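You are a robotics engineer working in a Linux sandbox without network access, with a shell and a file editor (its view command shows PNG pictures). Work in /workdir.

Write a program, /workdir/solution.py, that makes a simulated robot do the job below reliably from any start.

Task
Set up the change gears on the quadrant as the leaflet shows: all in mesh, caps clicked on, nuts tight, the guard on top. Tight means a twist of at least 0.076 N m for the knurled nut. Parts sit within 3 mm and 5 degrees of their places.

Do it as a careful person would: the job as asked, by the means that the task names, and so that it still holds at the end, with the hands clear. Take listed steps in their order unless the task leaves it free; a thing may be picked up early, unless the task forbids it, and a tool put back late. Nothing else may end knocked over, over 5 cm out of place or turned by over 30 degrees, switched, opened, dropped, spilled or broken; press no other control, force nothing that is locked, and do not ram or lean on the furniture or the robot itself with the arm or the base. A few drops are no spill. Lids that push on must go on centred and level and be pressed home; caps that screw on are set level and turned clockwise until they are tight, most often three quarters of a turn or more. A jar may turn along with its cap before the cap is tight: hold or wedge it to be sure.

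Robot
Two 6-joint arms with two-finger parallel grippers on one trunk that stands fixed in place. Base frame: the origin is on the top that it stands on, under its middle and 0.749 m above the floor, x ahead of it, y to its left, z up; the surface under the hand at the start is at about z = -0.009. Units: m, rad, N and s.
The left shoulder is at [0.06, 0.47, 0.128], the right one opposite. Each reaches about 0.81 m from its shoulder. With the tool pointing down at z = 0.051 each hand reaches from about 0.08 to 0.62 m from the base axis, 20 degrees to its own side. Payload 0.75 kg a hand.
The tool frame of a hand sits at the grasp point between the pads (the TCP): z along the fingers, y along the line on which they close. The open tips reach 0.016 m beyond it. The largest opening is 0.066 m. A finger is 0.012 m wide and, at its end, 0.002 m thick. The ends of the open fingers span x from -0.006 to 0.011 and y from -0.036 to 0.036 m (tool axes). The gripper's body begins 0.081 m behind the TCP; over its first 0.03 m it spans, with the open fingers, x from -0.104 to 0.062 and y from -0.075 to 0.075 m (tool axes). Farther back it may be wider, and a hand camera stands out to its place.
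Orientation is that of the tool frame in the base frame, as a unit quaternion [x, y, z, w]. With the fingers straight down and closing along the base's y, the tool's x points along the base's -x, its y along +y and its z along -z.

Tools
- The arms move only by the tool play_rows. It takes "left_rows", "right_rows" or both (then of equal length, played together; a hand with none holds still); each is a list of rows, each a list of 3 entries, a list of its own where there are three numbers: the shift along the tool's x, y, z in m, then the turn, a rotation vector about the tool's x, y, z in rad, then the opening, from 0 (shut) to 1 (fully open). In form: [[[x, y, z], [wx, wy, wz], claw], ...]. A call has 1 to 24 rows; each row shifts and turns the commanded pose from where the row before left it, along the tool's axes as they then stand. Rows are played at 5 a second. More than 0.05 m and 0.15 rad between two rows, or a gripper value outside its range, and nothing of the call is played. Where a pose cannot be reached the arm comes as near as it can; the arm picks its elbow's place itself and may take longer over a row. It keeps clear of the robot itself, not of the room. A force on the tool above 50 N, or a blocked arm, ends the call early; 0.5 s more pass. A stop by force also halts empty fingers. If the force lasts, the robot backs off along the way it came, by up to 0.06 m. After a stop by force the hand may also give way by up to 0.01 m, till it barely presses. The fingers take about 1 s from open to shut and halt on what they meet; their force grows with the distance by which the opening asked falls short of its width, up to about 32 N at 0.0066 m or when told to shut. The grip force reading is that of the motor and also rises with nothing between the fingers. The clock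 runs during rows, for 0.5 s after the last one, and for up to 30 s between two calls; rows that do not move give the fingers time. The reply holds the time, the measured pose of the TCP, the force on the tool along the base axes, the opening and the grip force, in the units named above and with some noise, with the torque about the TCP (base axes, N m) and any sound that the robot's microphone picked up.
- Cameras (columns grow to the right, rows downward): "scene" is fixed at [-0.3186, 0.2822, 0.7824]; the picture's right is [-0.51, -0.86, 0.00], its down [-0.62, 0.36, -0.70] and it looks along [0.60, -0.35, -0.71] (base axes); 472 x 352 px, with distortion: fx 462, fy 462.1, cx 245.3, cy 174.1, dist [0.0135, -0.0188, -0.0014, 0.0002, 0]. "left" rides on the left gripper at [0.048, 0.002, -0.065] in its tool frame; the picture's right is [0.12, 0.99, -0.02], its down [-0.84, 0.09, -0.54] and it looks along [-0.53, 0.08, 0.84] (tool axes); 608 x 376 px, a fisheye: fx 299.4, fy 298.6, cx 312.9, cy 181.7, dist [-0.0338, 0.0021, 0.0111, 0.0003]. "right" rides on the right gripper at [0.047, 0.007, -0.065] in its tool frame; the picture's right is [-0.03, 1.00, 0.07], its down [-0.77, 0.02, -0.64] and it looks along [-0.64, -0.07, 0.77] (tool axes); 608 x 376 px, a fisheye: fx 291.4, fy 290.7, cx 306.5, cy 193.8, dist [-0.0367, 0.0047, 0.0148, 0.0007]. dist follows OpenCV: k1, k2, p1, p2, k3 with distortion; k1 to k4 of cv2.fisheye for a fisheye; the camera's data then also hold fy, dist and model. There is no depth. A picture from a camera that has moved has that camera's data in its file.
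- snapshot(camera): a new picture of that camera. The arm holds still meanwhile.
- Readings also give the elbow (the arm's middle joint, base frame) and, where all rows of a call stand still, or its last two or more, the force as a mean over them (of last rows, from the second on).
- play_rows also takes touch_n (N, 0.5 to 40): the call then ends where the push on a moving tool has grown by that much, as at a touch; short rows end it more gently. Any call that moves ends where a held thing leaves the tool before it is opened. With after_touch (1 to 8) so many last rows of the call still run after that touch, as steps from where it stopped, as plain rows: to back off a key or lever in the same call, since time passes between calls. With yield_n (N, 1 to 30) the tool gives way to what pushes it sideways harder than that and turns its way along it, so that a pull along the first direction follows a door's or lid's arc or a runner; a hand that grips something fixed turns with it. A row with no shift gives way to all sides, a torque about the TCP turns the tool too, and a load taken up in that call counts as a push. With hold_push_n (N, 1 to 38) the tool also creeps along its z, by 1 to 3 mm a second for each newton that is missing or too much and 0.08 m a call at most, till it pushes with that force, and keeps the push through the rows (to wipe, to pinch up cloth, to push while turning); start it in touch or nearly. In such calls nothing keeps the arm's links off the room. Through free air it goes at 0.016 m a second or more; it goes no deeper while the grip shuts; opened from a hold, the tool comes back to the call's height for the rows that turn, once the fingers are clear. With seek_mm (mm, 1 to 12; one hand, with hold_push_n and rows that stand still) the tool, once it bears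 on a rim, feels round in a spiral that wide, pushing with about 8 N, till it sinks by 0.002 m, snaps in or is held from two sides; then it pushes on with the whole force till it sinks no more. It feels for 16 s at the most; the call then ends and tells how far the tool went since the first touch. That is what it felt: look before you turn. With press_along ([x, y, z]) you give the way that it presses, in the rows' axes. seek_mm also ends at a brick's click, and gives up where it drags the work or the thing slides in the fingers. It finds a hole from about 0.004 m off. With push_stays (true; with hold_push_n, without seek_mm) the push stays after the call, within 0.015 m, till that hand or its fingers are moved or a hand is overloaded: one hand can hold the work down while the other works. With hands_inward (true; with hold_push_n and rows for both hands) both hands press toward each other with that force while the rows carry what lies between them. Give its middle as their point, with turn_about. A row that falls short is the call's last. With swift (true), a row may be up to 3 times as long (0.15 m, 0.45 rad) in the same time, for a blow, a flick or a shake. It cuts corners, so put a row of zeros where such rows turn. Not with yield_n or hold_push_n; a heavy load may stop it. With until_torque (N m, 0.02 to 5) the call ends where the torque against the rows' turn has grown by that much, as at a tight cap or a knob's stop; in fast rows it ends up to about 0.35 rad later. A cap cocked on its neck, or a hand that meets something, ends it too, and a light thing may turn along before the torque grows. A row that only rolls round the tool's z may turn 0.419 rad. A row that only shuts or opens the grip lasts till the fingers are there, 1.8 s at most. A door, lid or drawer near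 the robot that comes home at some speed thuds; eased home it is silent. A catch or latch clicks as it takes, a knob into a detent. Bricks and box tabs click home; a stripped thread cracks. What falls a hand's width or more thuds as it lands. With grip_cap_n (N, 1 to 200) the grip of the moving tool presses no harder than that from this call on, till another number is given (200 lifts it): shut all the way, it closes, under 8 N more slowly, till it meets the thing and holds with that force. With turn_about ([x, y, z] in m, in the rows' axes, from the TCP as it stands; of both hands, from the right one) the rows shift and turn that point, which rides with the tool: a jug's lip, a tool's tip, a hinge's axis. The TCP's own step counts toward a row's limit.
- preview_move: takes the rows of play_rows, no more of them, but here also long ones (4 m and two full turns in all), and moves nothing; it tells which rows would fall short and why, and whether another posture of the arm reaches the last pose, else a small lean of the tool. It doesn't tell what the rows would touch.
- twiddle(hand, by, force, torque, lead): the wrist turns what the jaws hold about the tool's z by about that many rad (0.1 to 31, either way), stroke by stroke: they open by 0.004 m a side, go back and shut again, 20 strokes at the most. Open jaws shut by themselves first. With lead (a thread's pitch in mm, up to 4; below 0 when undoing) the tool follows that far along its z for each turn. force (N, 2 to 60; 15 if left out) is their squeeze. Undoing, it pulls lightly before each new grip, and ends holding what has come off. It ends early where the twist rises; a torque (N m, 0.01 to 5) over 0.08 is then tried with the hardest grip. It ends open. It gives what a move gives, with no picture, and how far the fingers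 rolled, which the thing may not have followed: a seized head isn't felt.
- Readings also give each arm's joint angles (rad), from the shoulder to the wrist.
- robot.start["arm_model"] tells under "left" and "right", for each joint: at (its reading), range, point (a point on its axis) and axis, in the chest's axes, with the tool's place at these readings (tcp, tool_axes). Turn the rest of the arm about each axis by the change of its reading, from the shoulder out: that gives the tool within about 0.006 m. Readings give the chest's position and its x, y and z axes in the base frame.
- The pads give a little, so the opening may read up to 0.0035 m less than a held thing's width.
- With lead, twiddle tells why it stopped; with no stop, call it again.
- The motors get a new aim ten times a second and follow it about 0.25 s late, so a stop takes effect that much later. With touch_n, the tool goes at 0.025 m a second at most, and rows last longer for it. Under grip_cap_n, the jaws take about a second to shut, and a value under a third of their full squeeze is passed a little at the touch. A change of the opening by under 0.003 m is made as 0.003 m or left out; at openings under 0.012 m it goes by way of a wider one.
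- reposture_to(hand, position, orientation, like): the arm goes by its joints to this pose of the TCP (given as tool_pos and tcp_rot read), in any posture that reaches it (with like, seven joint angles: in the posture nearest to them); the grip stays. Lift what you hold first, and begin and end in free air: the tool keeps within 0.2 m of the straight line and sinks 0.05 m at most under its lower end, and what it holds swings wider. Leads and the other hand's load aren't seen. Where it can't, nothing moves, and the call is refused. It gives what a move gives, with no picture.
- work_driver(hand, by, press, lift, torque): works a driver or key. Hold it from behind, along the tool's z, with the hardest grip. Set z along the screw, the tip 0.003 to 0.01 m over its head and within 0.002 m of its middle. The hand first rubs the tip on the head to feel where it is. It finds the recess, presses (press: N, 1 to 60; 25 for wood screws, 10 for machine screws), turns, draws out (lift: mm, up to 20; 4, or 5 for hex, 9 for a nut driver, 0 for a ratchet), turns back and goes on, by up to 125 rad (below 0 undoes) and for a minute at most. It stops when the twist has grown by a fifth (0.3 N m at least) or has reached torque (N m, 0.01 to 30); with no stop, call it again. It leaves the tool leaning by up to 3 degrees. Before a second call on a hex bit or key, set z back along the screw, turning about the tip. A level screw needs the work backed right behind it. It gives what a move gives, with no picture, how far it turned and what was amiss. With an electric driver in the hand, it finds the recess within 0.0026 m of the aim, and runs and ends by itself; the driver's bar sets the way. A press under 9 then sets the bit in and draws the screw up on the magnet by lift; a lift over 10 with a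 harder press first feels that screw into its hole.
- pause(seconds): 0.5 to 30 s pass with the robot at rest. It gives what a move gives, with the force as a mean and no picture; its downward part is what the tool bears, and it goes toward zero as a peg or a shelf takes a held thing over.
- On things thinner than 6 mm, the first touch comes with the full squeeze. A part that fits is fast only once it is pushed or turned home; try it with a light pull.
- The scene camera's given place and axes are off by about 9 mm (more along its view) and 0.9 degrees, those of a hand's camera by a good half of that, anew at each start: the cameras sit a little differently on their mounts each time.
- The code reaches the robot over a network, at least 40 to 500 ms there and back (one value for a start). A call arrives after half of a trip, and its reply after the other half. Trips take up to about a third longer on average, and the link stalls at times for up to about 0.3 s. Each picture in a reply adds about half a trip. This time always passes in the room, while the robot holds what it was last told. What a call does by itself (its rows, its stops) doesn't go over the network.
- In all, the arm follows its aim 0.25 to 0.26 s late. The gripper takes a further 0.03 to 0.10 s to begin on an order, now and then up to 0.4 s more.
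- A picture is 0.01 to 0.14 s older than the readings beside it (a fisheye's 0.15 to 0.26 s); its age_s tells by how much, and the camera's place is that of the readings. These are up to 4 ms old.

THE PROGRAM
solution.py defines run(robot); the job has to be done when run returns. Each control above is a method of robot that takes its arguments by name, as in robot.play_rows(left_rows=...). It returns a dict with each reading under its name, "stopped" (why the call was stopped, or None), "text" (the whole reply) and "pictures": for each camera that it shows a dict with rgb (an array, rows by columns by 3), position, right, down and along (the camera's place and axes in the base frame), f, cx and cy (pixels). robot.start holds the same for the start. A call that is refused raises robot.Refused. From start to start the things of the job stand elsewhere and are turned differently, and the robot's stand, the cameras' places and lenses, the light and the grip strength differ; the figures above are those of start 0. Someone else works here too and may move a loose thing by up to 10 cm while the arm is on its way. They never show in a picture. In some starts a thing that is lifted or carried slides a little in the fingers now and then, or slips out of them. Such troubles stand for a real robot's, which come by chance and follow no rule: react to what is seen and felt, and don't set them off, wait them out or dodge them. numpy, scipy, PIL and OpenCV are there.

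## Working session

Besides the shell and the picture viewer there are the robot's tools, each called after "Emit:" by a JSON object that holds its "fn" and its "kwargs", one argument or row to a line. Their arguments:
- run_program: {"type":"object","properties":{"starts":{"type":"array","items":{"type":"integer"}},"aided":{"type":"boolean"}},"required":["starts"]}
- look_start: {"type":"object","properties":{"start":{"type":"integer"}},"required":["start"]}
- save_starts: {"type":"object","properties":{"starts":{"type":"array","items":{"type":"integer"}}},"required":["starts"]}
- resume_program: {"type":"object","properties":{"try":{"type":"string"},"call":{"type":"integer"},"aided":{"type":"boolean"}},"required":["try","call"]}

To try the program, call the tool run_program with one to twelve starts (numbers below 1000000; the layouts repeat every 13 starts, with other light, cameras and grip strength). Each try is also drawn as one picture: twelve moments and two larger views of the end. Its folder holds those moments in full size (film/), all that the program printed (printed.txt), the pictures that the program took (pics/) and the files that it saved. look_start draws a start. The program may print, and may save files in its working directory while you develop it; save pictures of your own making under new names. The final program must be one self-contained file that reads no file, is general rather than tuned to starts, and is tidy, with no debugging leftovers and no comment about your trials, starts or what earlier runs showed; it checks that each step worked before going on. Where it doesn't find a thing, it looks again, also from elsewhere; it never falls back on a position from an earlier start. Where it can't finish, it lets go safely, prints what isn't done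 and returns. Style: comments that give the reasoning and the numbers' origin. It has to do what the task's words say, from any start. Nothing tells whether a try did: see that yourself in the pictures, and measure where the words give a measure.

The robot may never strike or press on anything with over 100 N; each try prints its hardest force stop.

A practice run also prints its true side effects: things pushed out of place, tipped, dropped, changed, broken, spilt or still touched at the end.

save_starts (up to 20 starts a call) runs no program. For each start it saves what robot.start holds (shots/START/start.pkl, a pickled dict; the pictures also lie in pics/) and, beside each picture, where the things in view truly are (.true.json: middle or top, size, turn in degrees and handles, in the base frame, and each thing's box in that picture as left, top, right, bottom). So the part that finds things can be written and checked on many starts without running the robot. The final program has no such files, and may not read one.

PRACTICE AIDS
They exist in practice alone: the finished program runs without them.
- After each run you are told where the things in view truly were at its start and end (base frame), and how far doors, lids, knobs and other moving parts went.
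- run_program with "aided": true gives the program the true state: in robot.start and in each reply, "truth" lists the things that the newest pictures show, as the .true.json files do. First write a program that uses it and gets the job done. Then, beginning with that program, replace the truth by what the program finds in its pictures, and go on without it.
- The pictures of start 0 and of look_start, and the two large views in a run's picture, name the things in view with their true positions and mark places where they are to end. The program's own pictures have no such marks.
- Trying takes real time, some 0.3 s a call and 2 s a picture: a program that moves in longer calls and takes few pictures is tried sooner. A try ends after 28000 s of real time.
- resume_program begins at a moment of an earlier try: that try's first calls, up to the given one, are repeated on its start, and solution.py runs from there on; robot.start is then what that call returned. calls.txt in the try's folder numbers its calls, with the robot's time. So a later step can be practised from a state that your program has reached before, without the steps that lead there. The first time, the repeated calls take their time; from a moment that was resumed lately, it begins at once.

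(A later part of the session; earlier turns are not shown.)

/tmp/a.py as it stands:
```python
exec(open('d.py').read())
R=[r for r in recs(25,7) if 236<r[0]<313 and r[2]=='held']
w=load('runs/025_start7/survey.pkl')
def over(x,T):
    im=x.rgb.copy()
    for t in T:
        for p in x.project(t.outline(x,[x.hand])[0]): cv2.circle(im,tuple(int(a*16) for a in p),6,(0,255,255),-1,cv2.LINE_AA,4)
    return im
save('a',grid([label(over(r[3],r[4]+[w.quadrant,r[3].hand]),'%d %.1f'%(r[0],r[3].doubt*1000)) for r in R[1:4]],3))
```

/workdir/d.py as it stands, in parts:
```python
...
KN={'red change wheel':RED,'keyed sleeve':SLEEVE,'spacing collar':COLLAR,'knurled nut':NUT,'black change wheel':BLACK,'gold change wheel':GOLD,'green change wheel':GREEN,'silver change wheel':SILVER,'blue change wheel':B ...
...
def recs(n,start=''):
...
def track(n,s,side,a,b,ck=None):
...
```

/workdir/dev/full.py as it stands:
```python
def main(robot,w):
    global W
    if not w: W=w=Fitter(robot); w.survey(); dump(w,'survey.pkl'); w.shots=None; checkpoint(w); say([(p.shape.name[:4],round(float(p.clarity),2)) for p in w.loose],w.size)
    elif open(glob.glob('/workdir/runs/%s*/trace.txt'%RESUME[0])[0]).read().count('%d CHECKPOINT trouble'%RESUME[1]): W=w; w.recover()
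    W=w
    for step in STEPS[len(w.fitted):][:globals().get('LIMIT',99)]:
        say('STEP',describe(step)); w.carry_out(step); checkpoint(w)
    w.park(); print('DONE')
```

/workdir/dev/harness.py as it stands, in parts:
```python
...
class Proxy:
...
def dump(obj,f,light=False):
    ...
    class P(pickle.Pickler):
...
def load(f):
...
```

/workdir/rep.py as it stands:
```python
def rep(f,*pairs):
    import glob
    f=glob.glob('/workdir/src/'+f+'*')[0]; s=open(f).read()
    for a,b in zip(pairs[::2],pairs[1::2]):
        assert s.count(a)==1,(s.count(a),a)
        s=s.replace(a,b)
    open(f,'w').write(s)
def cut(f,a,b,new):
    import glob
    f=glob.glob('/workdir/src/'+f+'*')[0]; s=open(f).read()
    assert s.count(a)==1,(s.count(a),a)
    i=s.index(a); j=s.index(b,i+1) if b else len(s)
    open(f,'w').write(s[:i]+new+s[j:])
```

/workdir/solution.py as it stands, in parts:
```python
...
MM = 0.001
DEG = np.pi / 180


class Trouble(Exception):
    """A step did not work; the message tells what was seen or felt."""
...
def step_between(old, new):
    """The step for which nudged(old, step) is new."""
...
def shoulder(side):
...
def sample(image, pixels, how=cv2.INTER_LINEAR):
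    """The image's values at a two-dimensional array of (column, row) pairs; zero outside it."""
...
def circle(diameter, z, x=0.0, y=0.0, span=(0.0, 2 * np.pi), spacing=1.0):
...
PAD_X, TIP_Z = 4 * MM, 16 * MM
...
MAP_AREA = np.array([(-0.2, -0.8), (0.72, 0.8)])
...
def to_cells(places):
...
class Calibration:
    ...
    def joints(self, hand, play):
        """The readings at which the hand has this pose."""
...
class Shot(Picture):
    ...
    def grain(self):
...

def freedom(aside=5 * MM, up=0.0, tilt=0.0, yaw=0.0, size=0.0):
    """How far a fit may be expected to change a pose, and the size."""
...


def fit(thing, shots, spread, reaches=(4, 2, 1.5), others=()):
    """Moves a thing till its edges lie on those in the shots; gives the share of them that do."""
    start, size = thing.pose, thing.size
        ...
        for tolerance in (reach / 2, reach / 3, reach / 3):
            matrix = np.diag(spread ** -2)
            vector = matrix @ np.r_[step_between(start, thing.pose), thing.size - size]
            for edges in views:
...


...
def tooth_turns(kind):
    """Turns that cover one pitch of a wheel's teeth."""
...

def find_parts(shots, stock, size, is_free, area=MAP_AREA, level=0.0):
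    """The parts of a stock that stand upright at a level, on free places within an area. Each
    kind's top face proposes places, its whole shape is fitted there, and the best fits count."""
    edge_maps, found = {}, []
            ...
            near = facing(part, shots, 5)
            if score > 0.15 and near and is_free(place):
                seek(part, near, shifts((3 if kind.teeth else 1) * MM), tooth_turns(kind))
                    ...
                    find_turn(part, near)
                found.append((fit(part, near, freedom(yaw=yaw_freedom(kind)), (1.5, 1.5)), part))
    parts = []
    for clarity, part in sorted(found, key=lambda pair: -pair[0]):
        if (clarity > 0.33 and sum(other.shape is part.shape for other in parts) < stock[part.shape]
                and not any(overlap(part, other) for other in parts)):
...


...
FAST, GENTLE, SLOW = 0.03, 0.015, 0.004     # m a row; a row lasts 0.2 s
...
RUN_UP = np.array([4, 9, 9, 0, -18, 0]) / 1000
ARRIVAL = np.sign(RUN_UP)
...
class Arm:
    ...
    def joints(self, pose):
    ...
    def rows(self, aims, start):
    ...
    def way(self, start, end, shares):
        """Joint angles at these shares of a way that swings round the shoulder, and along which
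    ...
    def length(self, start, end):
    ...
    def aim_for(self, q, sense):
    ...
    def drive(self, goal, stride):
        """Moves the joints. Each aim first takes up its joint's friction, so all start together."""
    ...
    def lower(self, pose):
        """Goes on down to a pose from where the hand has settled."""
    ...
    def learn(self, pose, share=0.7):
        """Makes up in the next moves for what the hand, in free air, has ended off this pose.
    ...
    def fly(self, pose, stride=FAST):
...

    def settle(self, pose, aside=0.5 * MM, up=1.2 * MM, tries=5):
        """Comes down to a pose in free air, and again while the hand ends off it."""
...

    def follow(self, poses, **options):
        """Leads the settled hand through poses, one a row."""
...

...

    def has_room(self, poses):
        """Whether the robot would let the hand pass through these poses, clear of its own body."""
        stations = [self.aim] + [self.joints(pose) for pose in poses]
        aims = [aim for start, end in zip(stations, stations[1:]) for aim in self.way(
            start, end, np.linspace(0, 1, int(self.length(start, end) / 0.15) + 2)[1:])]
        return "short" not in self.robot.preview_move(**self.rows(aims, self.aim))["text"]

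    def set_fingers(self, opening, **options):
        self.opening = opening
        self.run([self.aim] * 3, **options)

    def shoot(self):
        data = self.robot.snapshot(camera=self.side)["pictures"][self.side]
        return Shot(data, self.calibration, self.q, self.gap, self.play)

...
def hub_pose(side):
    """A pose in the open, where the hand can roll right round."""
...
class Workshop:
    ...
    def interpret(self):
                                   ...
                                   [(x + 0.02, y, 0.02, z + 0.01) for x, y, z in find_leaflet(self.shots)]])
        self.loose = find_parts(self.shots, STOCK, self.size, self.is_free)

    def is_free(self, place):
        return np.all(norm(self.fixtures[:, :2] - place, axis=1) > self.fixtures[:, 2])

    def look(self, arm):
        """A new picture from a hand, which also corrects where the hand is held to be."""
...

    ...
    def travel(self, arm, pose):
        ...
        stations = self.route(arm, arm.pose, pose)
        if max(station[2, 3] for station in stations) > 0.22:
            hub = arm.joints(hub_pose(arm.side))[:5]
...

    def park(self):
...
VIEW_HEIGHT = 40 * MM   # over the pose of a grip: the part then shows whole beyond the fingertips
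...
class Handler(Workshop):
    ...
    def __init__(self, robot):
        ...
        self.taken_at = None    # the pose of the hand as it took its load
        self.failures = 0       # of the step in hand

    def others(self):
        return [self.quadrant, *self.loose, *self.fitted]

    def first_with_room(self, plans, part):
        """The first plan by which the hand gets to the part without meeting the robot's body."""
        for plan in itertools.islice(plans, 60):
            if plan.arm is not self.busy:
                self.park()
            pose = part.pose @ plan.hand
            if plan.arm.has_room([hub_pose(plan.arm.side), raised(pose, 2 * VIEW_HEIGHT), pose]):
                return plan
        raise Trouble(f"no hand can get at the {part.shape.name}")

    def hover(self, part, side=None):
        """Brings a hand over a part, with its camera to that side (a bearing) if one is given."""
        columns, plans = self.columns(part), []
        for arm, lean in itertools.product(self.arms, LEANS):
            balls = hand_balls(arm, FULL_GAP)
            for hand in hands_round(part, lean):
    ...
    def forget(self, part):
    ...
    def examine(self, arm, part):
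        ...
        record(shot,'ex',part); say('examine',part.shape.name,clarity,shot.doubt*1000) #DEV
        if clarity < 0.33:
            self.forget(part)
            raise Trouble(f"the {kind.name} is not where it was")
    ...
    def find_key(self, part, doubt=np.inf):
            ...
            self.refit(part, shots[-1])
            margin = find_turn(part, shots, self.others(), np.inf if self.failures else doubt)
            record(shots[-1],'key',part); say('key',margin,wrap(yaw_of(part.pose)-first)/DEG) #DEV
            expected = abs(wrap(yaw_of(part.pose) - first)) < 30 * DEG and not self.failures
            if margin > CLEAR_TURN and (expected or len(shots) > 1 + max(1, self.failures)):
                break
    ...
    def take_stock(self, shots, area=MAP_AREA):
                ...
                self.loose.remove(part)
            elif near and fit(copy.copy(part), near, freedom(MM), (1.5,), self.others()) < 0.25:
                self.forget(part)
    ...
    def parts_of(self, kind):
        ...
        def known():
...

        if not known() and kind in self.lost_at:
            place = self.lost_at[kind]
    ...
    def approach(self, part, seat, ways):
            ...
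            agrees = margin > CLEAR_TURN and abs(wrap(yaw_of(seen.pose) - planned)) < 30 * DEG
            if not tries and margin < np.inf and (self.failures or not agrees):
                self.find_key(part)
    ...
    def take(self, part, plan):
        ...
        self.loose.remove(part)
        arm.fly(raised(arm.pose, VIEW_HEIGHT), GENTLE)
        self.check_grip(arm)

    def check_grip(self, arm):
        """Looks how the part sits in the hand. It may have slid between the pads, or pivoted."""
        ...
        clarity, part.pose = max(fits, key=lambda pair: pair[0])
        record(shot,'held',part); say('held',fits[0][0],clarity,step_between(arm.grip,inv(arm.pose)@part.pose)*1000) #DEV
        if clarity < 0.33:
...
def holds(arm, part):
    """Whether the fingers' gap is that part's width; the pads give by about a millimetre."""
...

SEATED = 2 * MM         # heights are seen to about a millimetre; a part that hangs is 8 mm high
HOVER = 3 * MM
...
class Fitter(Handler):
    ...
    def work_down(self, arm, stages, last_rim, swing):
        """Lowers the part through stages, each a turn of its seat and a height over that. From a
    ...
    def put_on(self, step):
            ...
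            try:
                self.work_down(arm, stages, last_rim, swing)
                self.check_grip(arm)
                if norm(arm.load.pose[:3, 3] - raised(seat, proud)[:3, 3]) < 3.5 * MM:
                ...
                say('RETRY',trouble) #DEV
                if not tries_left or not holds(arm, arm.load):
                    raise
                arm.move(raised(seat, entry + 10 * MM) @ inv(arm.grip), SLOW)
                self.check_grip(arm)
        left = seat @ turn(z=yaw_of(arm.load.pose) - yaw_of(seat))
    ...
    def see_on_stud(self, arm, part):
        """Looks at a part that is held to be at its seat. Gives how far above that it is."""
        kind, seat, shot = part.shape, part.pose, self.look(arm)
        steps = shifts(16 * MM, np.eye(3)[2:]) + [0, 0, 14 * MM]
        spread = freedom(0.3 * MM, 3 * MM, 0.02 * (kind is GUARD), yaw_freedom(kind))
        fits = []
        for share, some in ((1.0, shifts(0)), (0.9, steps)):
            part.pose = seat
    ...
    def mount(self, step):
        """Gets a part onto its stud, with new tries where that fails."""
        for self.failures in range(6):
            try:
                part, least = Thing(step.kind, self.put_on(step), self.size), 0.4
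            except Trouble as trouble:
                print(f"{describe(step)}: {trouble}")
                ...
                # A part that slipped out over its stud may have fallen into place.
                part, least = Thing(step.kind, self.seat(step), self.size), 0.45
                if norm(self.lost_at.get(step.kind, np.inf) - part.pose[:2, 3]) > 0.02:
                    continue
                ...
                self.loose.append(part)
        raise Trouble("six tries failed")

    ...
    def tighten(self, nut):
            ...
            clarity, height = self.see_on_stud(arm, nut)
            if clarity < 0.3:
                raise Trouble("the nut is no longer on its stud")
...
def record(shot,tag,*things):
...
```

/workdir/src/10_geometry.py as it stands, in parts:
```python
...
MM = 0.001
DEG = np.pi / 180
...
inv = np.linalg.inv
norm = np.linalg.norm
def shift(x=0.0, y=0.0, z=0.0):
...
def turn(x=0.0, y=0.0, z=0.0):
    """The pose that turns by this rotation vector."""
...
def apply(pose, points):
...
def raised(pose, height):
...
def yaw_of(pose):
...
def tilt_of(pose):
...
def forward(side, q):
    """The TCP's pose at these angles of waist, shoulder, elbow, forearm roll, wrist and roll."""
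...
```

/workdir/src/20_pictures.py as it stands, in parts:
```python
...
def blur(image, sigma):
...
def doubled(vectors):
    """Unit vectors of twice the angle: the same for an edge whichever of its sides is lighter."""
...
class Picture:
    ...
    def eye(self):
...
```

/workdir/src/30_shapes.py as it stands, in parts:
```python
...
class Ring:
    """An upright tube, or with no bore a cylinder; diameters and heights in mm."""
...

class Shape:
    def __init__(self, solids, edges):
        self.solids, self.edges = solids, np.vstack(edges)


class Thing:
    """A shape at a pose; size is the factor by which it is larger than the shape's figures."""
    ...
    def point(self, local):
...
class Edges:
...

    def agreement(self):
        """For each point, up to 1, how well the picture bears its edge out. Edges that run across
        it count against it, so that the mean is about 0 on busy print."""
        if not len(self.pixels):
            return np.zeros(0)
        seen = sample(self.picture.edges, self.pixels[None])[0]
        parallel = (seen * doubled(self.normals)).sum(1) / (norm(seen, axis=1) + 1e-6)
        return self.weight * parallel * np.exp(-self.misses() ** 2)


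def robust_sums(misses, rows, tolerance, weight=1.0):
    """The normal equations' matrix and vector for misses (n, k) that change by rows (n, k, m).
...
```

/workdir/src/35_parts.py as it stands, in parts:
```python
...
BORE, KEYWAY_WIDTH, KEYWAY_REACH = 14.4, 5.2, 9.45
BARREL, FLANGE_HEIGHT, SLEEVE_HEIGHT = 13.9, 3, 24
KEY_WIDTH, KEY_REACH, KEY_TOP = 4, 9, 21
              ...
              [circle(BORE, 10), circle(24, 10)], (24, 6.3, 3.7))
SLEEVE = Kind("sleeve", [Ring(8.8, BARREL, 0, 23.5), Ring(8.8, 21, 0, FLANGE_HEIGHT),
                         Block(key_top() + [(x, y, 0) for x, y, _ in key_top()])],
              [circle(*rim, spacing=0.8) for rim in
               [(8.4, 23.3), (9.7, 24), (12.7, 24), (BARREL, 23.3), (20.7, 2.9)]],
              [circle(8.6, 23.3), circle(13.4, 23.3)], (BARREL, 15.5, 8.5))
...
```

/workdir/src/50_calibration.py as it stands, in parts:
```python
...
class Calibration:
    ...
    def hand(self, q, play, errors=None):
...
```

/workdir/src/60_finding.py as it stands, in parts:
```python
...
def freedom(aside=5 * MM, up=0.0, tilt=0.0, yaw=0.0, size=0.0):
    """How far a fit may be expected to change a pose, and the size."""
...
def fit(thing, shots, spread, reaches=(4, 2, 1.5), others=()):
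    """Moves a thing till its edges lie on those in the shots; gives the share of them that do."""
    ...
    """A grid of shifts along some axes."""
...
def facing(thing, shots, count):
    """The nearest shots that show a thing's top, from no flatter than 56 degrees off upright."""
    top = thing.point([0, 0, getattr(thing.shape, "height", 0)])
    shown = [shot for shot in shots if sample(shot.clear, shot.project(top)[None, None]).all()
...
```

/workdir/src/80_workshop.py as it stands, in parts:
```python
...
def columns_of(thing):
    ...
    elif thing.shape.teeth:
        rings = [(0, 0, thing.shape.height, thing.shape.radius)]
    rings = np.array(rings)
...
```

View /workdir/v/a.png

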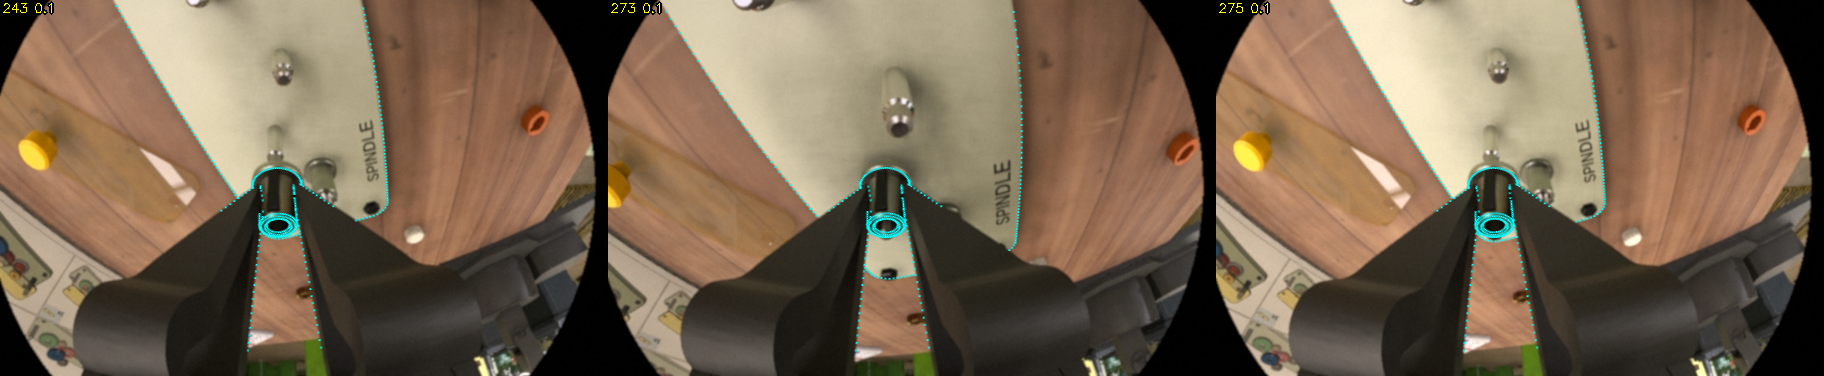

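```bash
cd /workdir && cat > slides.py <<'E'
# true and believed change of each held part's place in the hand since it was taken
import sys
exec(open('d.py').read())
for n in map(int,sys.argv[1:]):
  for d in sorted(glob.glob('runs/%03d_start*'%n)):
    R=load(d+'/rec.pkl'); mid=lambda t:t.point([0,0,t.shape.height/2])
    def T(r):
        c=[u for u in (r[3].truth or []) if KN.get(u['name']) is r[4][0].shape]
        c=[u for u in c if norm(np.array(u['centre'])-mid(r[4][0]))<.03]
        return min(c,key=lambda u:norm(np.array(u['centre'])-mid(r[4][0]))) if c else None
    E=[(mid(r[4][0]),T(r)['centre']) for r in R if r[2]=='ex' and T(r)]
    A=np.array([e[1]+[1] for e in E]); B=np.array([e[0] for e in E]); X=np.linalg.lstsq(A[:,[0,1,3]],B-A[:,:3],rcond=None)[0]
    out=[]; N=0
    for r in R:
        t=r[4][0]; u=T(r); H=inv(r[3].hand.pose)
        if r[2]=='ex': g0=apply(H,mid(t)); k0=r[0]
        if r[2]=='held' and u:
            c=np.array(u['centre']); c=c+np.r_[c[:2],1]@X; a=(apply(H,c)-g0)*1000; b=(apply(H,mid(t))-g0)*1000; N+=1
            if max(norm(a[[0,2]]),norm(b[[0,2]]))>2 or u['tilt']>3 or tilt_of(t.pose)>3*DEG: out.append('%d%s(%.0f,%.0f,%d°|%.0f,%.0f,%.0f°)'%(r[0],t.shape.name[:3],a[0],a[2],u['tilt'],b[0],b[2],tilt_of(t.pose)/DEG))
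    print(d[5:],N,*out[:14])
E
python slides.py 24 25
```

```text
024_start0 73 217sle(-0,-1,0°|-0,-1,5°) 222sle(-0,-1,5°|-0,-1,1°) 368sle(2,-2,1°|0,0,3°) 373sle(3,-2,2°|0,0,1°) 420sle(3,-3,1°|0,0,2°) 424sle(2,-3,3°|0,0,0°) 476sle(2,-3,1°|0,0,2°) 481sle(2,-3,3°|0,0,0°) 520sle(2,-3,2°|1,-0,5°) 544sle(1,-2,0°|1,-1,4°) 549sle(2,-2,4°|1,-0,1°) 587sle(2,-3,1°|0,1,3°) 592sle(2,-2,3°|0,1,0°) 635sle(3,-3,1°|1,0,4°)
024_start3 52 220sle(-0,-1,0°|-3,3,1°) 225sle(0,-0,1°|-3,3,1°) 269sle(-1,-1,3°|-3,3,2°) 274sle(-2,-1,4°|-3,3,0°) 308sle(-2,-1,0°|-4,1,0°) 327sle(-0,-0,0°|-1,-1,5°) 333sle(0,-1,4°|-0,-1,0°) 795col(-1,-4,0°|-0,-1,0°) 893cap(-1,-1,0°|-0,-1,9°) 898cap(-1,-1,9°|-0,-1,1°) 915cap(-1,-0,9°|-0,-1,1°) 1195nut(-0,-2,1°|-1,-1,1°)
024_start4 50
024_start6 40 169sle(-0,-1,1°|-1,2,5°) 174sle(-1,-1,4°|-1,2,0°) 240sle(0,0,0°|-0,1,4°) 246sle(0,-1,4°|-0,1,1°) 295sle(-0,-1,0°|-1,1,4°) 301sle(-0,-1,4°|-1,2,0°) 347sle(-1,-1,0°|-3,2,1°) 485bla(1,0,180°|-0,0,1°) 491bla(0,1,180°|0,0,0°) 511bla(-0,-0,180°|0,0,0°) 843col(-1,-3,16°|-1,-2,15°) 849col(-1,-3,2°|-1,-3,1°) 880col(-1,-4,6°|-1,-4,5°) 886col(-1,-5,2°|-1,-4,0°)
025_start1 50
025_start2 48 551gre(1,2,1°|1,3,1°) 574gre(1,2,0°|1,3,0°) 603sil(-0,2,0°|1,0,2°) 609sil(-0,2,2°|1,1,1°) 648sil(0,2,0°|0,2,1°) 675blu(-1,-2,1°|-1,-2,1°) 681blu(-0,-3,0°|-1,-2,0°) 695blu(-0,-2,0°|-1,-2,0°) 726col(2,3,1°|1,3,1°) 748col(2,3,1°|2,2,1°)
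025_start5 50 265sle(0,-1,0°|-2,-0,3°) 380bla(-1,-2,0°|-0,-0,0°) 425red(-1,0,18°|-1,-0,17°) 429red(-2,0,32°|-2,0,31°)
025_start7 9 237sle(1,-1,0°|-4,3,1°) 243sle(-0,-2,1°|-3,2,1°) 273sle(-1,-2,1°|-3,1,2°) 275sle(-1,-1,1°|-3,2,0°) 280sle(-0,-0,1°|-3,2,0°) 308sle(-1,-1,1°|-3,1,1°)
025_start8 51 157sle(-0,-3,0°|-2,1,4°) 162sle(-0,-1,4°|1,-3,7°) 196sle(-0,-3,1°|-0,-2,0°) 587gol(-1,-1,0°|-2,1,3°) 592gol(-0,-1,4°|-2,0,1°) 642gre(1,4,1°|1,4,1°) 670gre(0,4,1°|1,4,1°) 862col(2,1,1°|0,-1,0°) 912cap(-1,-2,1°|-1,-1,1°) 1281gua(1,-0,1°|-0,0,13°) 1305gua(1,-1,12°|-0,-0,1°)
```

```bash
cd /workdir && python - <<'E'
from rep import *
rep('35','BARREL, FLANGE_HEIGHT, SLEEVE_HEIGHT = 13.9, 3, 24','BARREL, FLANGE_HEIGHT, SLEEVE_HEIGHT = 13.9, 4, 24',
'Ring(8.8, 21, 0, FLANGE_HEIGHT)','Ring(8.8, 21, 0, 3.2)','(20.7, 2.9)]]','(20.9, 3.1)]]')
E
cat > dev/seq.py <<'E'
exec(open('d.py').read())
SEQ=[]
for n in (24,25):
  for d in sorted(glob.glob('runs/%03d_start*'%n)):
    s=int(d.split('start')[1]); R=recs(n,s); w=load(d+'/ck138.pkl')
    T=[l.split() for l in open(d+'/trace.txt')]; 
    for i in range(len(R)-4):
        if [r[2] for r in R[i:i+5]]==['ex','held','held','held','stud']:
            st=[' '.join(p[2:]) for p in T if len(p)>1 and p[1]=='STEP' and int(p[0])<R[i][0]][-1]; step=[x for x in STEPS if describe(x)==st][0]
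            stirs=sum(1 for p in T if len(p)>1 and p[1]=='STIR' and R[i][0]<int(p[0])<R[i+3][0])
            for r in R[i:i+4]: r[3].truth=None; r[3].clear=None
            SEQ.append((s,R[i:i+4],w.seat(step),stirs))
dump(SEQ,'dev/seq.pkl'); print(len(SEQ))
E
python dev/seq.py; cat > /tmp/bench.py <<'E'
exec(open('d.py').read())
SEQ=load('dev/seq.pkl')
def bench(name,est,kinds=None,worst=5):
    E=collections.defaultdict(list); W=[]
    for s,R,seat,stirs in SEQ:
        t=R[0][4][0]; k=t.shape.name[-5:]
        if kinds and k not in kinds: continue
        p=Thing(t.shape,t.pose.copy(),t.size); fit(p,[R[0][3]],freedom(yaw=yaw_freedom(t.shape)))
        g=inv(R[0][3].hand.pose)@p.pose; g=shift(y=-g[1,3])@g
        for r in R[1:3]:
            p.pose=r[3].hand.pose@g; est(p,r[3]); g=inv(r[3].hand.pose)@p.pose
        for r in R: r[3].__dict__.pop('edges',0)
        H=R[3][3].hand.pose; e=turn(z=-yaw_of(H))[:3,:3]@((H@g)[:3,3]-seat[:3,3])*1000; tl=tilt_of(R[0][3].hand.pose@g)/DEG
        E[k].append(np.r_[e,tl]); W.append((norm(e[:2]),'%d:%d%s(%.1f,%.1f,%.1f)'%(s,R[1][0],t.shape.name[:3],*e)))
    print(name)
    for k,v in E.items(): print('  ',k,len(v),np.median(v,0),np.std(v,0))
    print('  ',*[x[1] for x in sorted(W)[-worst:]])
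E
cat /tmp/bench.py > /tmp/a.py; cat >> /tmp/a.py <<'E'
bench('ex only',lambda p,x:0)
bench('xy',lambda p,x:fit(p,[x],freedom(1*MM,yaw=yaw_freedom(p.shape))))
bench('free',lambda p,x:fit(p,[x],freedom(1*MM,.5*MM,.02,yaw_freedom(p.shape))))
E
python /tmp/a.py
```

```text
Traceback (most recent call last):
  File "/workdir/dev/seq.py", line 5, in <module>
    s=int(d.split('start')[1]); R=recs(n,s); w=load(d+'/ck138.pkl')
                                               ~~~~^^^^^^^^^^^^^^^^
  File "<string>", line 32, in load
FileNotFoundError: [Errno 2] No such file or directory: 'runs/025_start1/ck138.pkl'
Traceback (most recent call last):
  File "/tmp/a.py", line 2, in <module>
    SEQ=load('dev/seq.pkl')
  File "<string>", line 32, in load
FileNotFoundError: [Errno 2] No such file or directory: 'dev/seq.pkl'
```

```bash
cd /workdir && sed -i "s#load(d+'/ck138.pkl')#load(sorted(glob.glob(d+'/ck*.pkl'))[0])#" dev/seq.py && python dev/seq.py && python /tmp/a.py
```

```text
129
ex only
   leeve 32 [-0.16  0.11 -0.35  0.  ] [0.61 0.19 0.72 0.  ]
   wheel 48 [-0.14  0.06 -0.4   0.  ] [0.64 0.33 0.95 0.  ]
   ollar 14 [-0.18  0.24 -0.3   0.  ] [0.54 0.36 0.87 0.  ]
   cap 14 [-0.1   0.01  1.64  0.  ] [0.35 0.14 0.73 0.  ]
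   nut 14 [-0.24 -0.19  6.47  0.  ] [0.27 0.14 0.53 0.  ]
   guard 7 [ 0.22 -0.44 -0.37  0.  ] [0.32 0.39 0.69 0.  ]
   3:472bla(1.5,-0.1,-1.1) 0:862sle(-1.5,0.5,1.2) 3:327sle(1.7,0.3,-0.4) 8:587gol(1.8,0.3,-0.9) 2:720col(-1.9,0.4,2.9)
xy
   leeve 32 [-0.47  0.14 -0.34  0.  ] [0.71 0.2  0.73 0.  ]
   wheel 48 [-0.35  0.11 -0.4   0.  ] [0.61 0.34 0.95 0.01]
   ollar 14 [-0.48  0.32 -0.3   0.  ] [0.57 0.35 0.87 0.  ]
   cap 14 [-0.36  0.01  1.64  0.  ] [0.21 0.14 0.72 0.  ]
   nut 14 [-0.62 -0.19  6.48  0.  ] [0.41 0.11 0.53 0.  ]
   guard 7 [ 0.07 -0.15 -0.37  0.  ] [0.24 0.4  0.72 0.  ]
   8:530red(-1.6,0.1,-0.9) 3:1188nut(-1.8,-0.2,5.8) 8:587gol(1.9,0.5,-0.9) 2:720col(-2.2,0.4,2.9) 0:862sle(-2.1,0.6,1.3)
free
   leeve 32 [-0.04  0.07  0.27  0.45] [0.7  0.22 0.84 0.66]
   wheel 48 [-0.27  0.12 -0.38  0.35] [0.56 0.34 0.95 0.44]
   ollar 14 [-0.09  0.27  0.13  0.8 ] [0.59 0.34 0.74 0.37]
   cap 14 [-0.33  0.05  1.55  0.51] [0.26 0.16 0.67 0.32]
   nut 14 [-0.52 -0.16  6.65  0.4 ] [0.25 0.14 0.44 0.26]
   guard 7 [-0.15 -0.03 -0.15  0.74] [0.3  0.56 0.8  0.52]
   5:265sle(1.3,-0.1,-1.3) 3:327sle(1.8,0.2,0.2) 8:587gol(2.0,0.4,-0.9) 2:720col(-2.1,0.4,2.9) 0:862sle(-2.5,0.8,1.4)
```

```bash
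cd /workdir && cat /tmp/bench.py > /tmp/a.py; cat >> /tmp/a.py <<'E'
def mk(a,u,t,slide=0):
    def est(p,x):
        p.pose=raised(p.pose,slide*MM)
        seek(p,[x],shifts(5*MM,np.eye(3)[2:])-[0,0,3*MM])
        fit(p,[x],freedom(a*MM,u*MM,t,yaw_freedom(p.shape)))
    return est
for a in [(.05,.2,.001),(.03,.2,.0005),(.1,.3,.002),(.05,.2,.001,4)]: bench(str(a),mk(*a))
E
python /tmp/a.py
```

```text
(0.05, 0.2, 0.001)
   leeve 32 [-0.1   0.09  0.25  0.03] [0.57 0.18 0.78 0.02]
   wheel 48 [-0.15  0.11 -0.07  0.02] [0.62 0.33 0.47 0.02]
   ollar 14 [-0.19  0.23  0.03  0.01] [0.5  0.34 0.48 0.01]
   cap 14 [-0.13  0.03  1.92  0.01] [0.28 0.13 0.77 0.01]
   nut 14 [-0.28 -0.24  6.98  0.04] [0.25 0.12 0.49 0.02]
   guard 7 [ 0.54 -0.37 -0.22  0.03] [0.36 0.4  0.85 0.01]
   0:862sle(-1.3,0.6,2.2) 3:472bla(1.4,-0.0,0.8) 3:327sle(1.7,0.2,0.2) 8:587gol(1.7,0.3,1.2) 2:720col(-1.8,0.3,-1.6)
(0.03, 0.2, 0.0005)
   leeve 32 [-0.14  0.11  0.23  0.01] [0.58 0.18 0.79 0.01]
   wheel 48 [-0.14  0.09 -0.02  0.01] [0.63 0.33 0.46 0.01]
   ollar 14 [-0.18  0.23  0.05  0.  ] [0.52 0.35 0.5  0.  ]
   cap 14 [-0.12  0.02  1.92  0.  ] [0.29 0.13 0.76 0.  ]
   nut 14 [-0.25 -0.23  7.05  0.01] [0.27 0.13 0.51 0.01]
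   guard 7 [ 0.54 -0.4  -0.27  0.01] [0.35 0.39 0.86 0.  ]
   0:862sle(-1.4,0.6,2.2) 3:472bla(1.5,-0.1,0.8) 3:327sle(1.7,0.2,0.2) 8:587gol(1.7,0.3,1.2) 2:720col(-1.8,0.3,-1.7)
(0.1, 0.3, 0.002)
   leeve 32 [-0.03  0.08  0.33  0.07] [0.54 0.18 0.89 0.03]
   wheel 48 [-0.17  0.11 -0.13  0.06] [0.59 0.33 0.43 0.04]
   ollar 14 [-0.19  0.25  0.07  0.05] [0.48 0.34 0.43 0.03]
   cap 14 [-0.17  0.02  1.86  0.05] [0.26 0.13 0.73 0.02]
   nut 14 [-0.34 -0.23  6.77  0.11] [0.21 0.11 0.44 0.07]
   guard 7 [ 0.5  -0.34 -0.28  0.11] [0.36 0.42 0.78 0.03]
   6:595gol(1.0,0.8,0.0) 3:472bla(1.3,-0.0,0.7) 8:587gol(1.6,0.3,1.1) 3:327sle(1.7,0.2,0.2) 2:720col(-1.7,0.3,-1.5)
(0.05, 0.2, 0.001, 4)
   leeve 32 [-0.1   0.1   0.25  0.03] [0.57 0.18 0.72 0.02]
   wheel 48 [-0.14  0.11 -0.01  0.02] [0.62 0.33 0.44 0.02]
   ollar 14 [-0.18  0.23  0.11  0.02] [0.5  0.34 0.39 0.01]
   cap 14 [-0.13  0.03  1.94  0.01] [0.28 0.13 0.74 0.01]
   nut 14 [-0.26 -0.24  7.04  0.04] [0.25 0.12 0.48 0.02]
   guard 7 [ 0.54 -0.4  -0.22  0.03] [0.33 0.4  0.77 0.01]
   0:862sle(-1.3,0.6,2.2) 3:472bla(1.5,-0.0,0.9) 3:327sle(1.7,0.2,0.2) 8:587gol(1.7,0.3,1.3) 2:720col(-1.7,0.3,-1.2)
```

```bash
cd /workdir && cat > /tmp/a.py <<'E'
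exec(open('d.py').read())
for s,side,a,b in ((8,'right',325,330),(5,'left',514,519)):
    w,arm,R=track(25,s,side,a,b)
    for k,A,q,F,n in R: P=forward(side,A); print(k,n,P[:3,3]*1000,forward(side,q)[:3,3]*1000,'yaw %.0f lean %.0f'%(yaw_of(P)/DEG,180-tilt_of(P)/DEG),A)
    print([(e[0],e[1][:4]) for e in logs(25,s) if a<=e[0]<=b])
E
python /tmp/a.py
```

```text
325 7 [ 194.15 -397.08   51.75] [ 196.79 -397.77   54.96] yaw -125 lean 11 [ 0.58 -0.36  2.59 -0.07  1.1  -0.33]
328 8 [ 195.83 -394.28  148.  ] [ 195.4  -398.34  144.6 ] yaw -124 lean 9 [ 0.58 -0.55  2.36 -0.05  1.49 -0.4 ]
329 19 [ 204.9  -401.07  149.52] [ 209.54 -402.56  150.12] yaw 135 lean 25 [ 0.04 -0.46  2.35  0.32  1.56  0.77]
330 8 [ 198.05 -401.36   53.2 ] [ 201.68 -404.52   83.81] yaw 134 lean 25 [ 0.05 -0.28  2.58  0.34  1.18  0.66]
[(325, 'play'), (326, 'snap'), (327, 'prev'), (328, 'play'), (329, 'play'), (330, 'play')]
516 7 [219.73 519.67 140.04] [220.56 517.39 134.78] yaw -106 lean 14 [-0.5  -0.49  2.35  0.17  1.46  0.75]
517 24 [216.2  513.12 135.43] [219.37 512.94 133.51] yaw 104 lean 14 [-0.54 -0.56  2.42  0.22  1.4  -1.91]
518 3 [216.14 512.93 135.38] [219.13 514.08 133.85] yaw 98 lean 14 [-0.54 -0.56  2.42  0.22  1.4  -2.02]
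519 7 [216.17 511.27  55.68] [219.99 513.88  64.81] yaw 98 lean 14 [-0.53 -0.4   2.61  0.25  1.07 -2.09]
[(514, 'prev'), (515, 'prev'), (516, 'play'), (517, 'play'), (518, 'play'), (519, 'play')]
```

```bash
cd /workdir && python - <<'E'
from rep import *
rep('60','''            matrix = np.diag(spread ** -2)
''','''            # Neighbouring edge points share their errors, so they tell ten times less than it seems.
            matrix = np.diag((spread / 10) ** -2)
''','''def find_parts(shots, stock, size, is_free, area=MAP_AREA, level=0.0):
    """The parts of a stock that stand upright at a level, on free places within an area. Each
    kind's top face proposes places, its whole shape is fitted there, and the best fits count."""''',
'''def find_parts(shots, stock, size, odds, area=MAP_AREA, level=0.0):
    """The parts of a stock that stand upright at a level within an area. Each kind's top face
    proposes places, its whole shape is fitted there, and the best fits count. odds tells, from 0
    to 1, whether a part can stand there."""''',
'if score > 0.15 and near and is_free(place):','if score > 0.15 and near and odds(part):',
'''                found.append((fit(part, near, freedom(yaw=yaw_freedom(kind)), (1.5, 1.5)), part))
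''','''                clarity = fit(part, near, freedom(yaw=yaw_freedom(kind)), (1.5, 1.5))
                found.append((clarity * odds(part), part))
''','if (clarity > 0.33 and','if (clarity > SEEN and',
'''def freedom(''','''SEEN = 0.22     # parts fit with a clarity of 0.29 to 0.8; print and bare wood with up to 0.17


def freedom(''','''gives the share of them that do."""''','''gives how clearly they do."""''')
cut('80','    def is_free(','    def look(','''    def odds(self, part):
        """Parts stand clear of the fixtures, and have bare wood round them."""
        place = part.pose[:2, 3]
        ring = place + circle(2 * part.shape.radius / MM + 44, 0, spacing=4)[:, :2]
        wood = sample(self.grain.weight, (to_cells(ring) - self.grain.low)[None, :, ::-1]) > 0
        free = np.all(norm(self.fixtures[:, :2] - place, axis=1) > self.fixtures[:, 2])
        return free * min(1, 0.4 + wood.mean())

''')
rep('80','STOCK, self.size, self.is_free','STOCK, self.size, self.odds',
'if max(station[2, 3] for station in stations) > 0.22:','if max(station[2, 3] for station in stations) > 0.22 or not arm.has_room(stations):')
cut('70','    def has_room(','    def set_fingers','''    def has_room(self, poses):
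        """Whether the robot would let the hand pass through these poses, clear of its own body."""
        stations = [self.aim] + [self.aim_for(self.joints(pose), ARRIVAL) for pose in poses]
        legs = list(zip(stations, stations[1:]))
        lengths = np.array([self.length(*leg) for leg in legs])
        counts = 1 + lengths // max(FAST, lengths.sum() / (24 - len(legs)))
        aims = [aim for leg, count in zip(legs, counts)
                for aim in self.way(*leg, np.arange(1, count + 1) / count)]
        try:
            return "short" not in self.robot.preview_move(**self.rows(aims, self.aim))["text"]
        except self.robot.Refused:
            return False

''')
cut('70','    def settle(','    def follow(','''    def settle(self, pose, aside=0.5 * MM, up=1.2 * MM, tries=6):
        """Comes down to a pose in free air, and again while the hand ends off it. Up to 2 mm of a
        miss are chance, so less and less is made up for."""
        bias, goal, misses = self.bias, self.joints(pose), [0.0]
        for count in range(tries):
            if count or np.any((goal - self.q) * ARRIVAL < abs(RUN_UP) / 4):
                self.drive(goal - RUN_UP, SLOW)
            self.lower(pose)
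            misses.append(norm(step_between(self.pose, pose)[:3]))
            sure = misses[-1] > (4 if count else 1.5) * MM
            miss = self.learn(pose, 0.8 if sure else 1 / (2 + count / 2))
            say('  settle',count,miss*1000) #DEV
            if norm(miss[:2]) < aside * (1 + count / 5) and abs(miss[2]) < up and not miss[3:].any():
                break
            if min(misses[-2:]) > 5 * MM:
                self.bias = bias
                raise Trouble(f"the {self.side} hand stays {misses[-1] / MM:.0f} mm off its aim")

''')
cut('90','    def first_with_room(','    def hover(','''    def first_with_room(self, plans, part):
        """The first plan by which the hand gets to the part without meeting the robot's body, if
        possible with a margin toward the nearest piece of that."""
        for margin, some in zip((8 * MM, 0), itertools.tee(itertools.islice(plans, 60))):
            for plan in some:
                if plan.arm is not self.busy:
                    self.park()
                pose = part.pose @ plan.hand
                inward = min(-pose[:2, 3], shoulder(plan.arm.side)[:2] - pose[:2, 3], key=norm)
                pose = shift(*inward * margin / norm(inward)) @ pose
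                if plan.arm.has_room([hub_pose(plan.arm.side), raised(pose, 2 * VIEW_HEIGHT), pose]):
                    return plan
        raise Trouble(f"no hand can get at the {part.shape.name}")

''')
cut('90','    def check_grip(','        record(shot,\'held\'','''    def check_grip(self, arm, pushed=False):
        """Looks how the part sits in the hand. It may have slid down between the pads; and if it
        has pushed on something, it may have slid any way, or pivoted."""
        part, kind = arm.load, arm.load.shape
        if not holds(arm, part):
            raise Trouble(f"the {kind.name} has slipped")
        shot = self.look(arm)
        pads, before = arm.pose @ shift(PAD_X, 0, TIP_Z - kind.bite), part.pose
        seek(part, [shot], shifts(5 * MM, UP) - 3 * MM * UP, others=self.fitted)
        spread = freedom(1 * MM, 3 * MM, 0.02, yaw_freedom(kind))
        fits = [(fit(part, [shot], spread, others=self.fitted), part.pose)]
        for pivot in np.arange(-20, 21, 4) * DEG:
            part.pose = pads @ turn(y=pivot) @ inv(pads) @ before
            seek(part, [shot], shifts(7 * MM, pads[:3, [0, 2]].T), tooth_turns(kind), self.fitted)
            # That has to explain the picture clearly better.
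            clarity = fit(part, [shot], 2 * spread, (2, 1.5), self.fitted)
            fits.append((clarity * (0.85 if pushed else 0.72), part.pose))
        clarity, part.pose = max(fits, key=lambda pair: pair[0])
''')
rep('10','DEG = np.pi / 180\n','DEG = np.pi / 180\nUP = np.array([[0.0, 0.0, 1.0]])\n')
rep('90','''        if clarity < 0.33:
            self.forget(part)''','''        if clarity < SEEN:
            self.forget(part)''','''        if clarity < 0.33:
            raise''','''        if clarity < 0.18:
            raise''','self.is_free','self.odds','self.others()) < 0.25:','self.others()) < 0.15:',
'''        self.failures = 0       # of the step in hand
''','''        self.failures = 0       # of the step in hand
        self.jams = 0           # how many of these were a part that wouldn't go down
''','np.inf if self.failures else doubt','np.inf if self.jams else doubt','30 * DEG and not self.failures','30 * DEG and not self.jams','max(1, self.failures)','max(1, self.jams)','(self.failures or not agrees)','(self.jams or not agrees)',
'if not known() and kind in self.lost_at:','if not known() and kind in self.lost_at and self.failures < 3:',
'''        arm.fly(raised(arm.pose, VIEW_HEIGHT), GENTLE)
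        self.check_grip(arm)
''','''        arm.fly(shift(*self.way_out(part), VIEW_HEIGHT) @ arm.pose, GENTLE)
        self.check_grip(arm)

    def way_out(self, part):
        """The sideways shift with which a part is lifted so that it rubs on no neighbour."""
        columns = self.columns()
        away = part.pose[:2, 3] - columns[:, :2]
        near = norm(away, axis=1) < columns[:, 2] + part.shape.radius + 8 * MM
        return away[near].sum(0) * 12 * MM / (norm(away[near], axis=1).sum() + 1e-9)
''')
rep('95','''                self.work_down(arm, stages, last_rim, swing)
                self.check_grip(arm)''','''                self.work_down(arm, stages, last_rim, swing)
                self.check_grip(arm, pushed=True)''',''' @ inv(arm.grip), SLOW)
                self.check_grip(arm)''',''' @ inv(arm.grip), SLOW)
                self.check_grip(arm, pushed=True)''','''                if not tries_left or not holds(arm, arm.load):
''','''                self.jams += tries_left
                if not tries_left or not holds(arm, arm.load):
''','steps = shifts(16 * MM, np.eye(3)[2:]) + [0, 0, 14 * MM]','steps = shifts(16 * MM, UP) + 14 * MM * UP','freedom(0.3 * MM, 3 * MM, 0.02','freedom(0.7 * MM, 3 * MM, 0.02',
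'((1.0, shifts(0)), (0.9, steps))','((1.0, shifts(2 * MM, UP)), (0.9, steps))',
'for self.failures in range(6):','self.jams = 0\n        for self.failures in range(10):','self.size), 0.4\n','self.size), 0.25\n','self.size), 0.45\n','self.size), 0.33\n','six tries failed','ten tries failed','if clarity < 0.3:','if clarity < SEEN:',
'SEATED = 2 * MM         #','SEATED = 2.5 * MM       #')
E
./mk dev/full.py && python names.py solution.py | grep -v 'unused local' | grep -v PX
cat > /tmp/a.py <<'E'
exec(open('d.py').read())
say=record=lambda *a:0
C=collections.defaultdict(list); N=collections.defaultdict(list)
for n,s in [(24,0),(24,3),(24,4),(24,6),(25,1),(25,2),(25,5),(25,7),(25,8)]:
    d='runs/%03d_start%d/'%(n,s); w=load(d+'survey.pkl'); q0=w.quadrant; w.interpret()
    print(s,len(w.loose),step_between(q0.pose,w.quadrant.pose)[[0,1,5]]*1000,round(w.size-q0.size,4),' '.join('%s%.0f'%(p.shape.name[:3],p.clarity*100) for p in w.loose[-5:])); del w
    R=recs(n,s); w=load(d+'ck%d.pkl'%max(int(f.split('ck')[-1][:-4]) for f in glob.glob(d+'ck*.pkl'))); F=w.fitted; w.loose=[]; i=0
    for a,b,r in zip(R,R[1:],R[2:]):
        if r[2]=='stud' and b[2]=='held' and i<len(F):
            w.fitted=F[:i]; w.look=lambda arm:r[3]; p=Thing(r[4][0].shape,F[i].pose,w.size); c,h=w.see_on_stud(None,p); C[p.shape.name[-5:]].append((round(c*100),h*1000))
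            w.fitted=F[:i+1]
            if i+1<len(F): p=Thing(F[i+1].shape,F[i+1].pose,w.size); c,h=w.see_on_stud(None,p); N[p.shape.name[-5:]].append((round(c*100),round(h*1000)))
            i+=1; r[3].__dict__.pop('edges',0)
for k,v in C.items(): v=np.array(v); print(k,np.sort(v[:,0])[:5],'h',v[:,1].min().round(1),np.median(v[:,1]).round(1),v[:,1].max().round(1),'absent',sorted(N[k])[-4:])
E
python /tmp/a.py
```

```text
undefined run W
unused globals {'run', '_', 'sys', 'os'}
unused methods ['__getattr__']
0 17 [ 0.   -0.   -0.01] -0.0 gol41 gre39 blu38 bla30 red29
3 17 [ 0.   -0.01  0.  ] 0.0 gol40 red36 bla35 blu34 sil29
4 17 [ 0.   -0.01  0.02] -0.0 gre30 red25 blu24 bla24 gua23
6 16 [ 0.   -0.02  0.01] -0.0 gua43 gol38 gre28 blu24 red23
1 17 [-0.  0.  0.] -0.0 sil41 red33 gre32 bla30 blu30
2 16 [-0. -0.  0.] -0.0001 sil51 gua47 gol40 gre39 bla24
5 17 [ 0.   -0.01 -0.01] 0.0 sil35 red33 gre33 bla33 blu23
7 16 [-0.   -0.01 -0.04] 0.0002 sle34 blu32 sle32 gre29 sil29
8 17 [-0.   -0.01  0.01] 0.0 gol33 gre32 bla30 blu29 red25
leeve [33. 39. 39. 40. 40.] h -2.0 -0.0 2.0 absent [(9, 1), (9, 2), (10, 1), (11, 1)]
wheel [28. 29. 38. 40. 40.] h -1.1 0.7 2.2 absent [(16, 11), (18, 11), (19, 2), (24, 2)]
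ollar [46. 48. 48. 49. 53.] h -0.7 1.2 2.3 absent [(9, 6), (9, 8), (11, 5), (11, 5)]
cap [47. 50. 50. 51. 57.] h 0.5 1.8 2.7 absent [(14, 4), (15, -2), (15, 0), (25, 3)]
nut [41. 44. 44. 46. 47.] h 6.1 6.7 7.7 absent [(6, 28), (7, -2), (8, -2), (11, 6)]
guard [34. 37. 37. 40. 40.] h -1.1 0.3 0.8 absent [(5, 4), (14, -2), (16, 11), (26, -2)]
```

```bash
cd /workdir && cat > /tmp/b.py <<'E'
import pickle,numpy as np
O=pickle.load(open('/tmp/cands.pkl','rb'))
for lam in (0,.3,.5,1):
    sc=lambda f:(1-lam)*f['c']+lam*f['a1'] if 'wheel' in f['k'] else f['a1']
    M=[];L=[];FA=[]
    for s,F in O.items():
        T=[f for f in F if f['t']=='true' and not any(g['k']==f['k'] and g['c']>f['c'] and np.linalg.norm(g['p']-f['p'])<.03 for g in F)]
        for f in T:
            g=max([g for g in F if g['k']!=f['k'] and np.linalg.norm(g['p']-f['p'])<.025],key=sc,default=None)
            if g: M.append((round(100*(sc(f)-sc(g))),s,f['k'][:4],g['k'][:4]))
            if 'wheel' in f['k']: L.append(round(100*sc(f)))
        FA+=[(round(100*sc(f)),f['k'][:4]) for f in F if f['t']=='false' and 'wheel' in f['k']]
    print(lam,sorted(M)[:7],sorted(L)[:5],sorted(FA)[-3:],max(x for x in FA if x[1]=='blac'))
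E
python /tmp/b.py
```

```text
0 [(12, 6, 'blac', 'silv'), (14, 5, 'slee', 'gold'), (14, 5, 'slee', 'silv'), (16, 3, 'slee', 'gold'), (16, 5, 'slee', 'cap'), (18, 0, 'silv', 'gold'), (18, 1, 'silv', 'gold')] [45, 49, 54, 56, 58] [(41, 'gold'), (42, 'gold'), (43, 'silv')] (38, 'blac')
0.3 [(9, 8, 'gold', 'coll'), (10, 6, 'blac', 'silv'), (14, 7, 'blac', 'silv'), (15, 2, 'gold', 'coll'), (16, 2, 'blac', 'silv'), (16, 2, 'blue', 'gree'), (16, 5, 'gold', 'coll')] [37, 39, 45, 48, 50] [(33, 'gold'), (34, 'gold'), (34, 'silv')] (30, 'blac')
0.5 [(2, 8, 'gold', 'coll'), (9, 5, 'gold', 'coll'), (9, 6, 'blac', 'silv'), (10, 2, 'gold', 'coll'), (11, 7, 'blac', 'silv'), (14, 2, 'blac', 'silv'), (14, 2, 'blue', 'gree')] [31, 33, 39, 41, 42] [(28, 'gold'), (29, 'gold'), (29, 'silv')] (25, 'blac')
1 [(-15, 8, 'gold', 'coll'), (-9, 5, 'gold', 'coll'), (-4, 2, 'blue', 'cap'), (-4, 2, 'gold', 'coll'), (-3, 5, 'blue', 'cap'), (-1, 0, 'gold', 'coll'), (0, 4, 'red ', 'silv')] [18, 18, 20, 23, 23] [(15, 'silv'), (16, 'silv'), (17, 'gold')] (12, 'blac')
```

```bash
cd /workdir && python - <<'E'
from rep import *
cut('30','    def agreement(','def robust_sums','''    def agreement(self):
        """For each point, up to 1, how well the picture bears its edge out. Edges that run across
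        it count against it, so that busy print is like nothing; but from afar, teeth are a blur."""
        close = self.weight * np.exp(-self.misses() ** 2)
        if not len(close) or self.thing.shape.teeth and self.picture.eye[2] > 0.18:
            return close
        seen = sample(self.picture.edges, self.pixels[None])[0]
        return close * (seen * doubled(self.normals)).sum(1) / (norm(seen, axis=1) + 1e-6)


''')
rep('30','class Shape:\n','class Shape:\n    teeth = 0\n\n')
rep('60','getattr(thing.shape, "height", 0)','thing.shape.height')
E
./mk dev/full.py; cat > /tmp/a.py <<'E'
exec(open('d.py').read())
for n,s in [(24,6),(25,2),(25,7)]:
    d='runs/%03d_start%d/'%(n,s); w=load(d+'survey.pkl'); w.interpret()
    print(s,len(w.loose),' '.join('%s%.0f(%.0f,%.0f)'%(p.shape.name[:3],p.clarity*100,*p.pose[:2,3]*100) for p in w.loose[-5:])); del w
E
python /tmp/a.py
```

```text
6 17 gol56(5,16) cap53(35,-2) sle46(14,-10) bla45(4,9) gua43(41,12)
2 17 nut56(27,-34) bla54(8,-33) sle52(36,-39) sle52(17,-11) gua47(39,-11)
7 17 bla49(15,-30) gua45(43,-0) sle37(19,-21) sle34(17,-6) sle32(18,-12)
```

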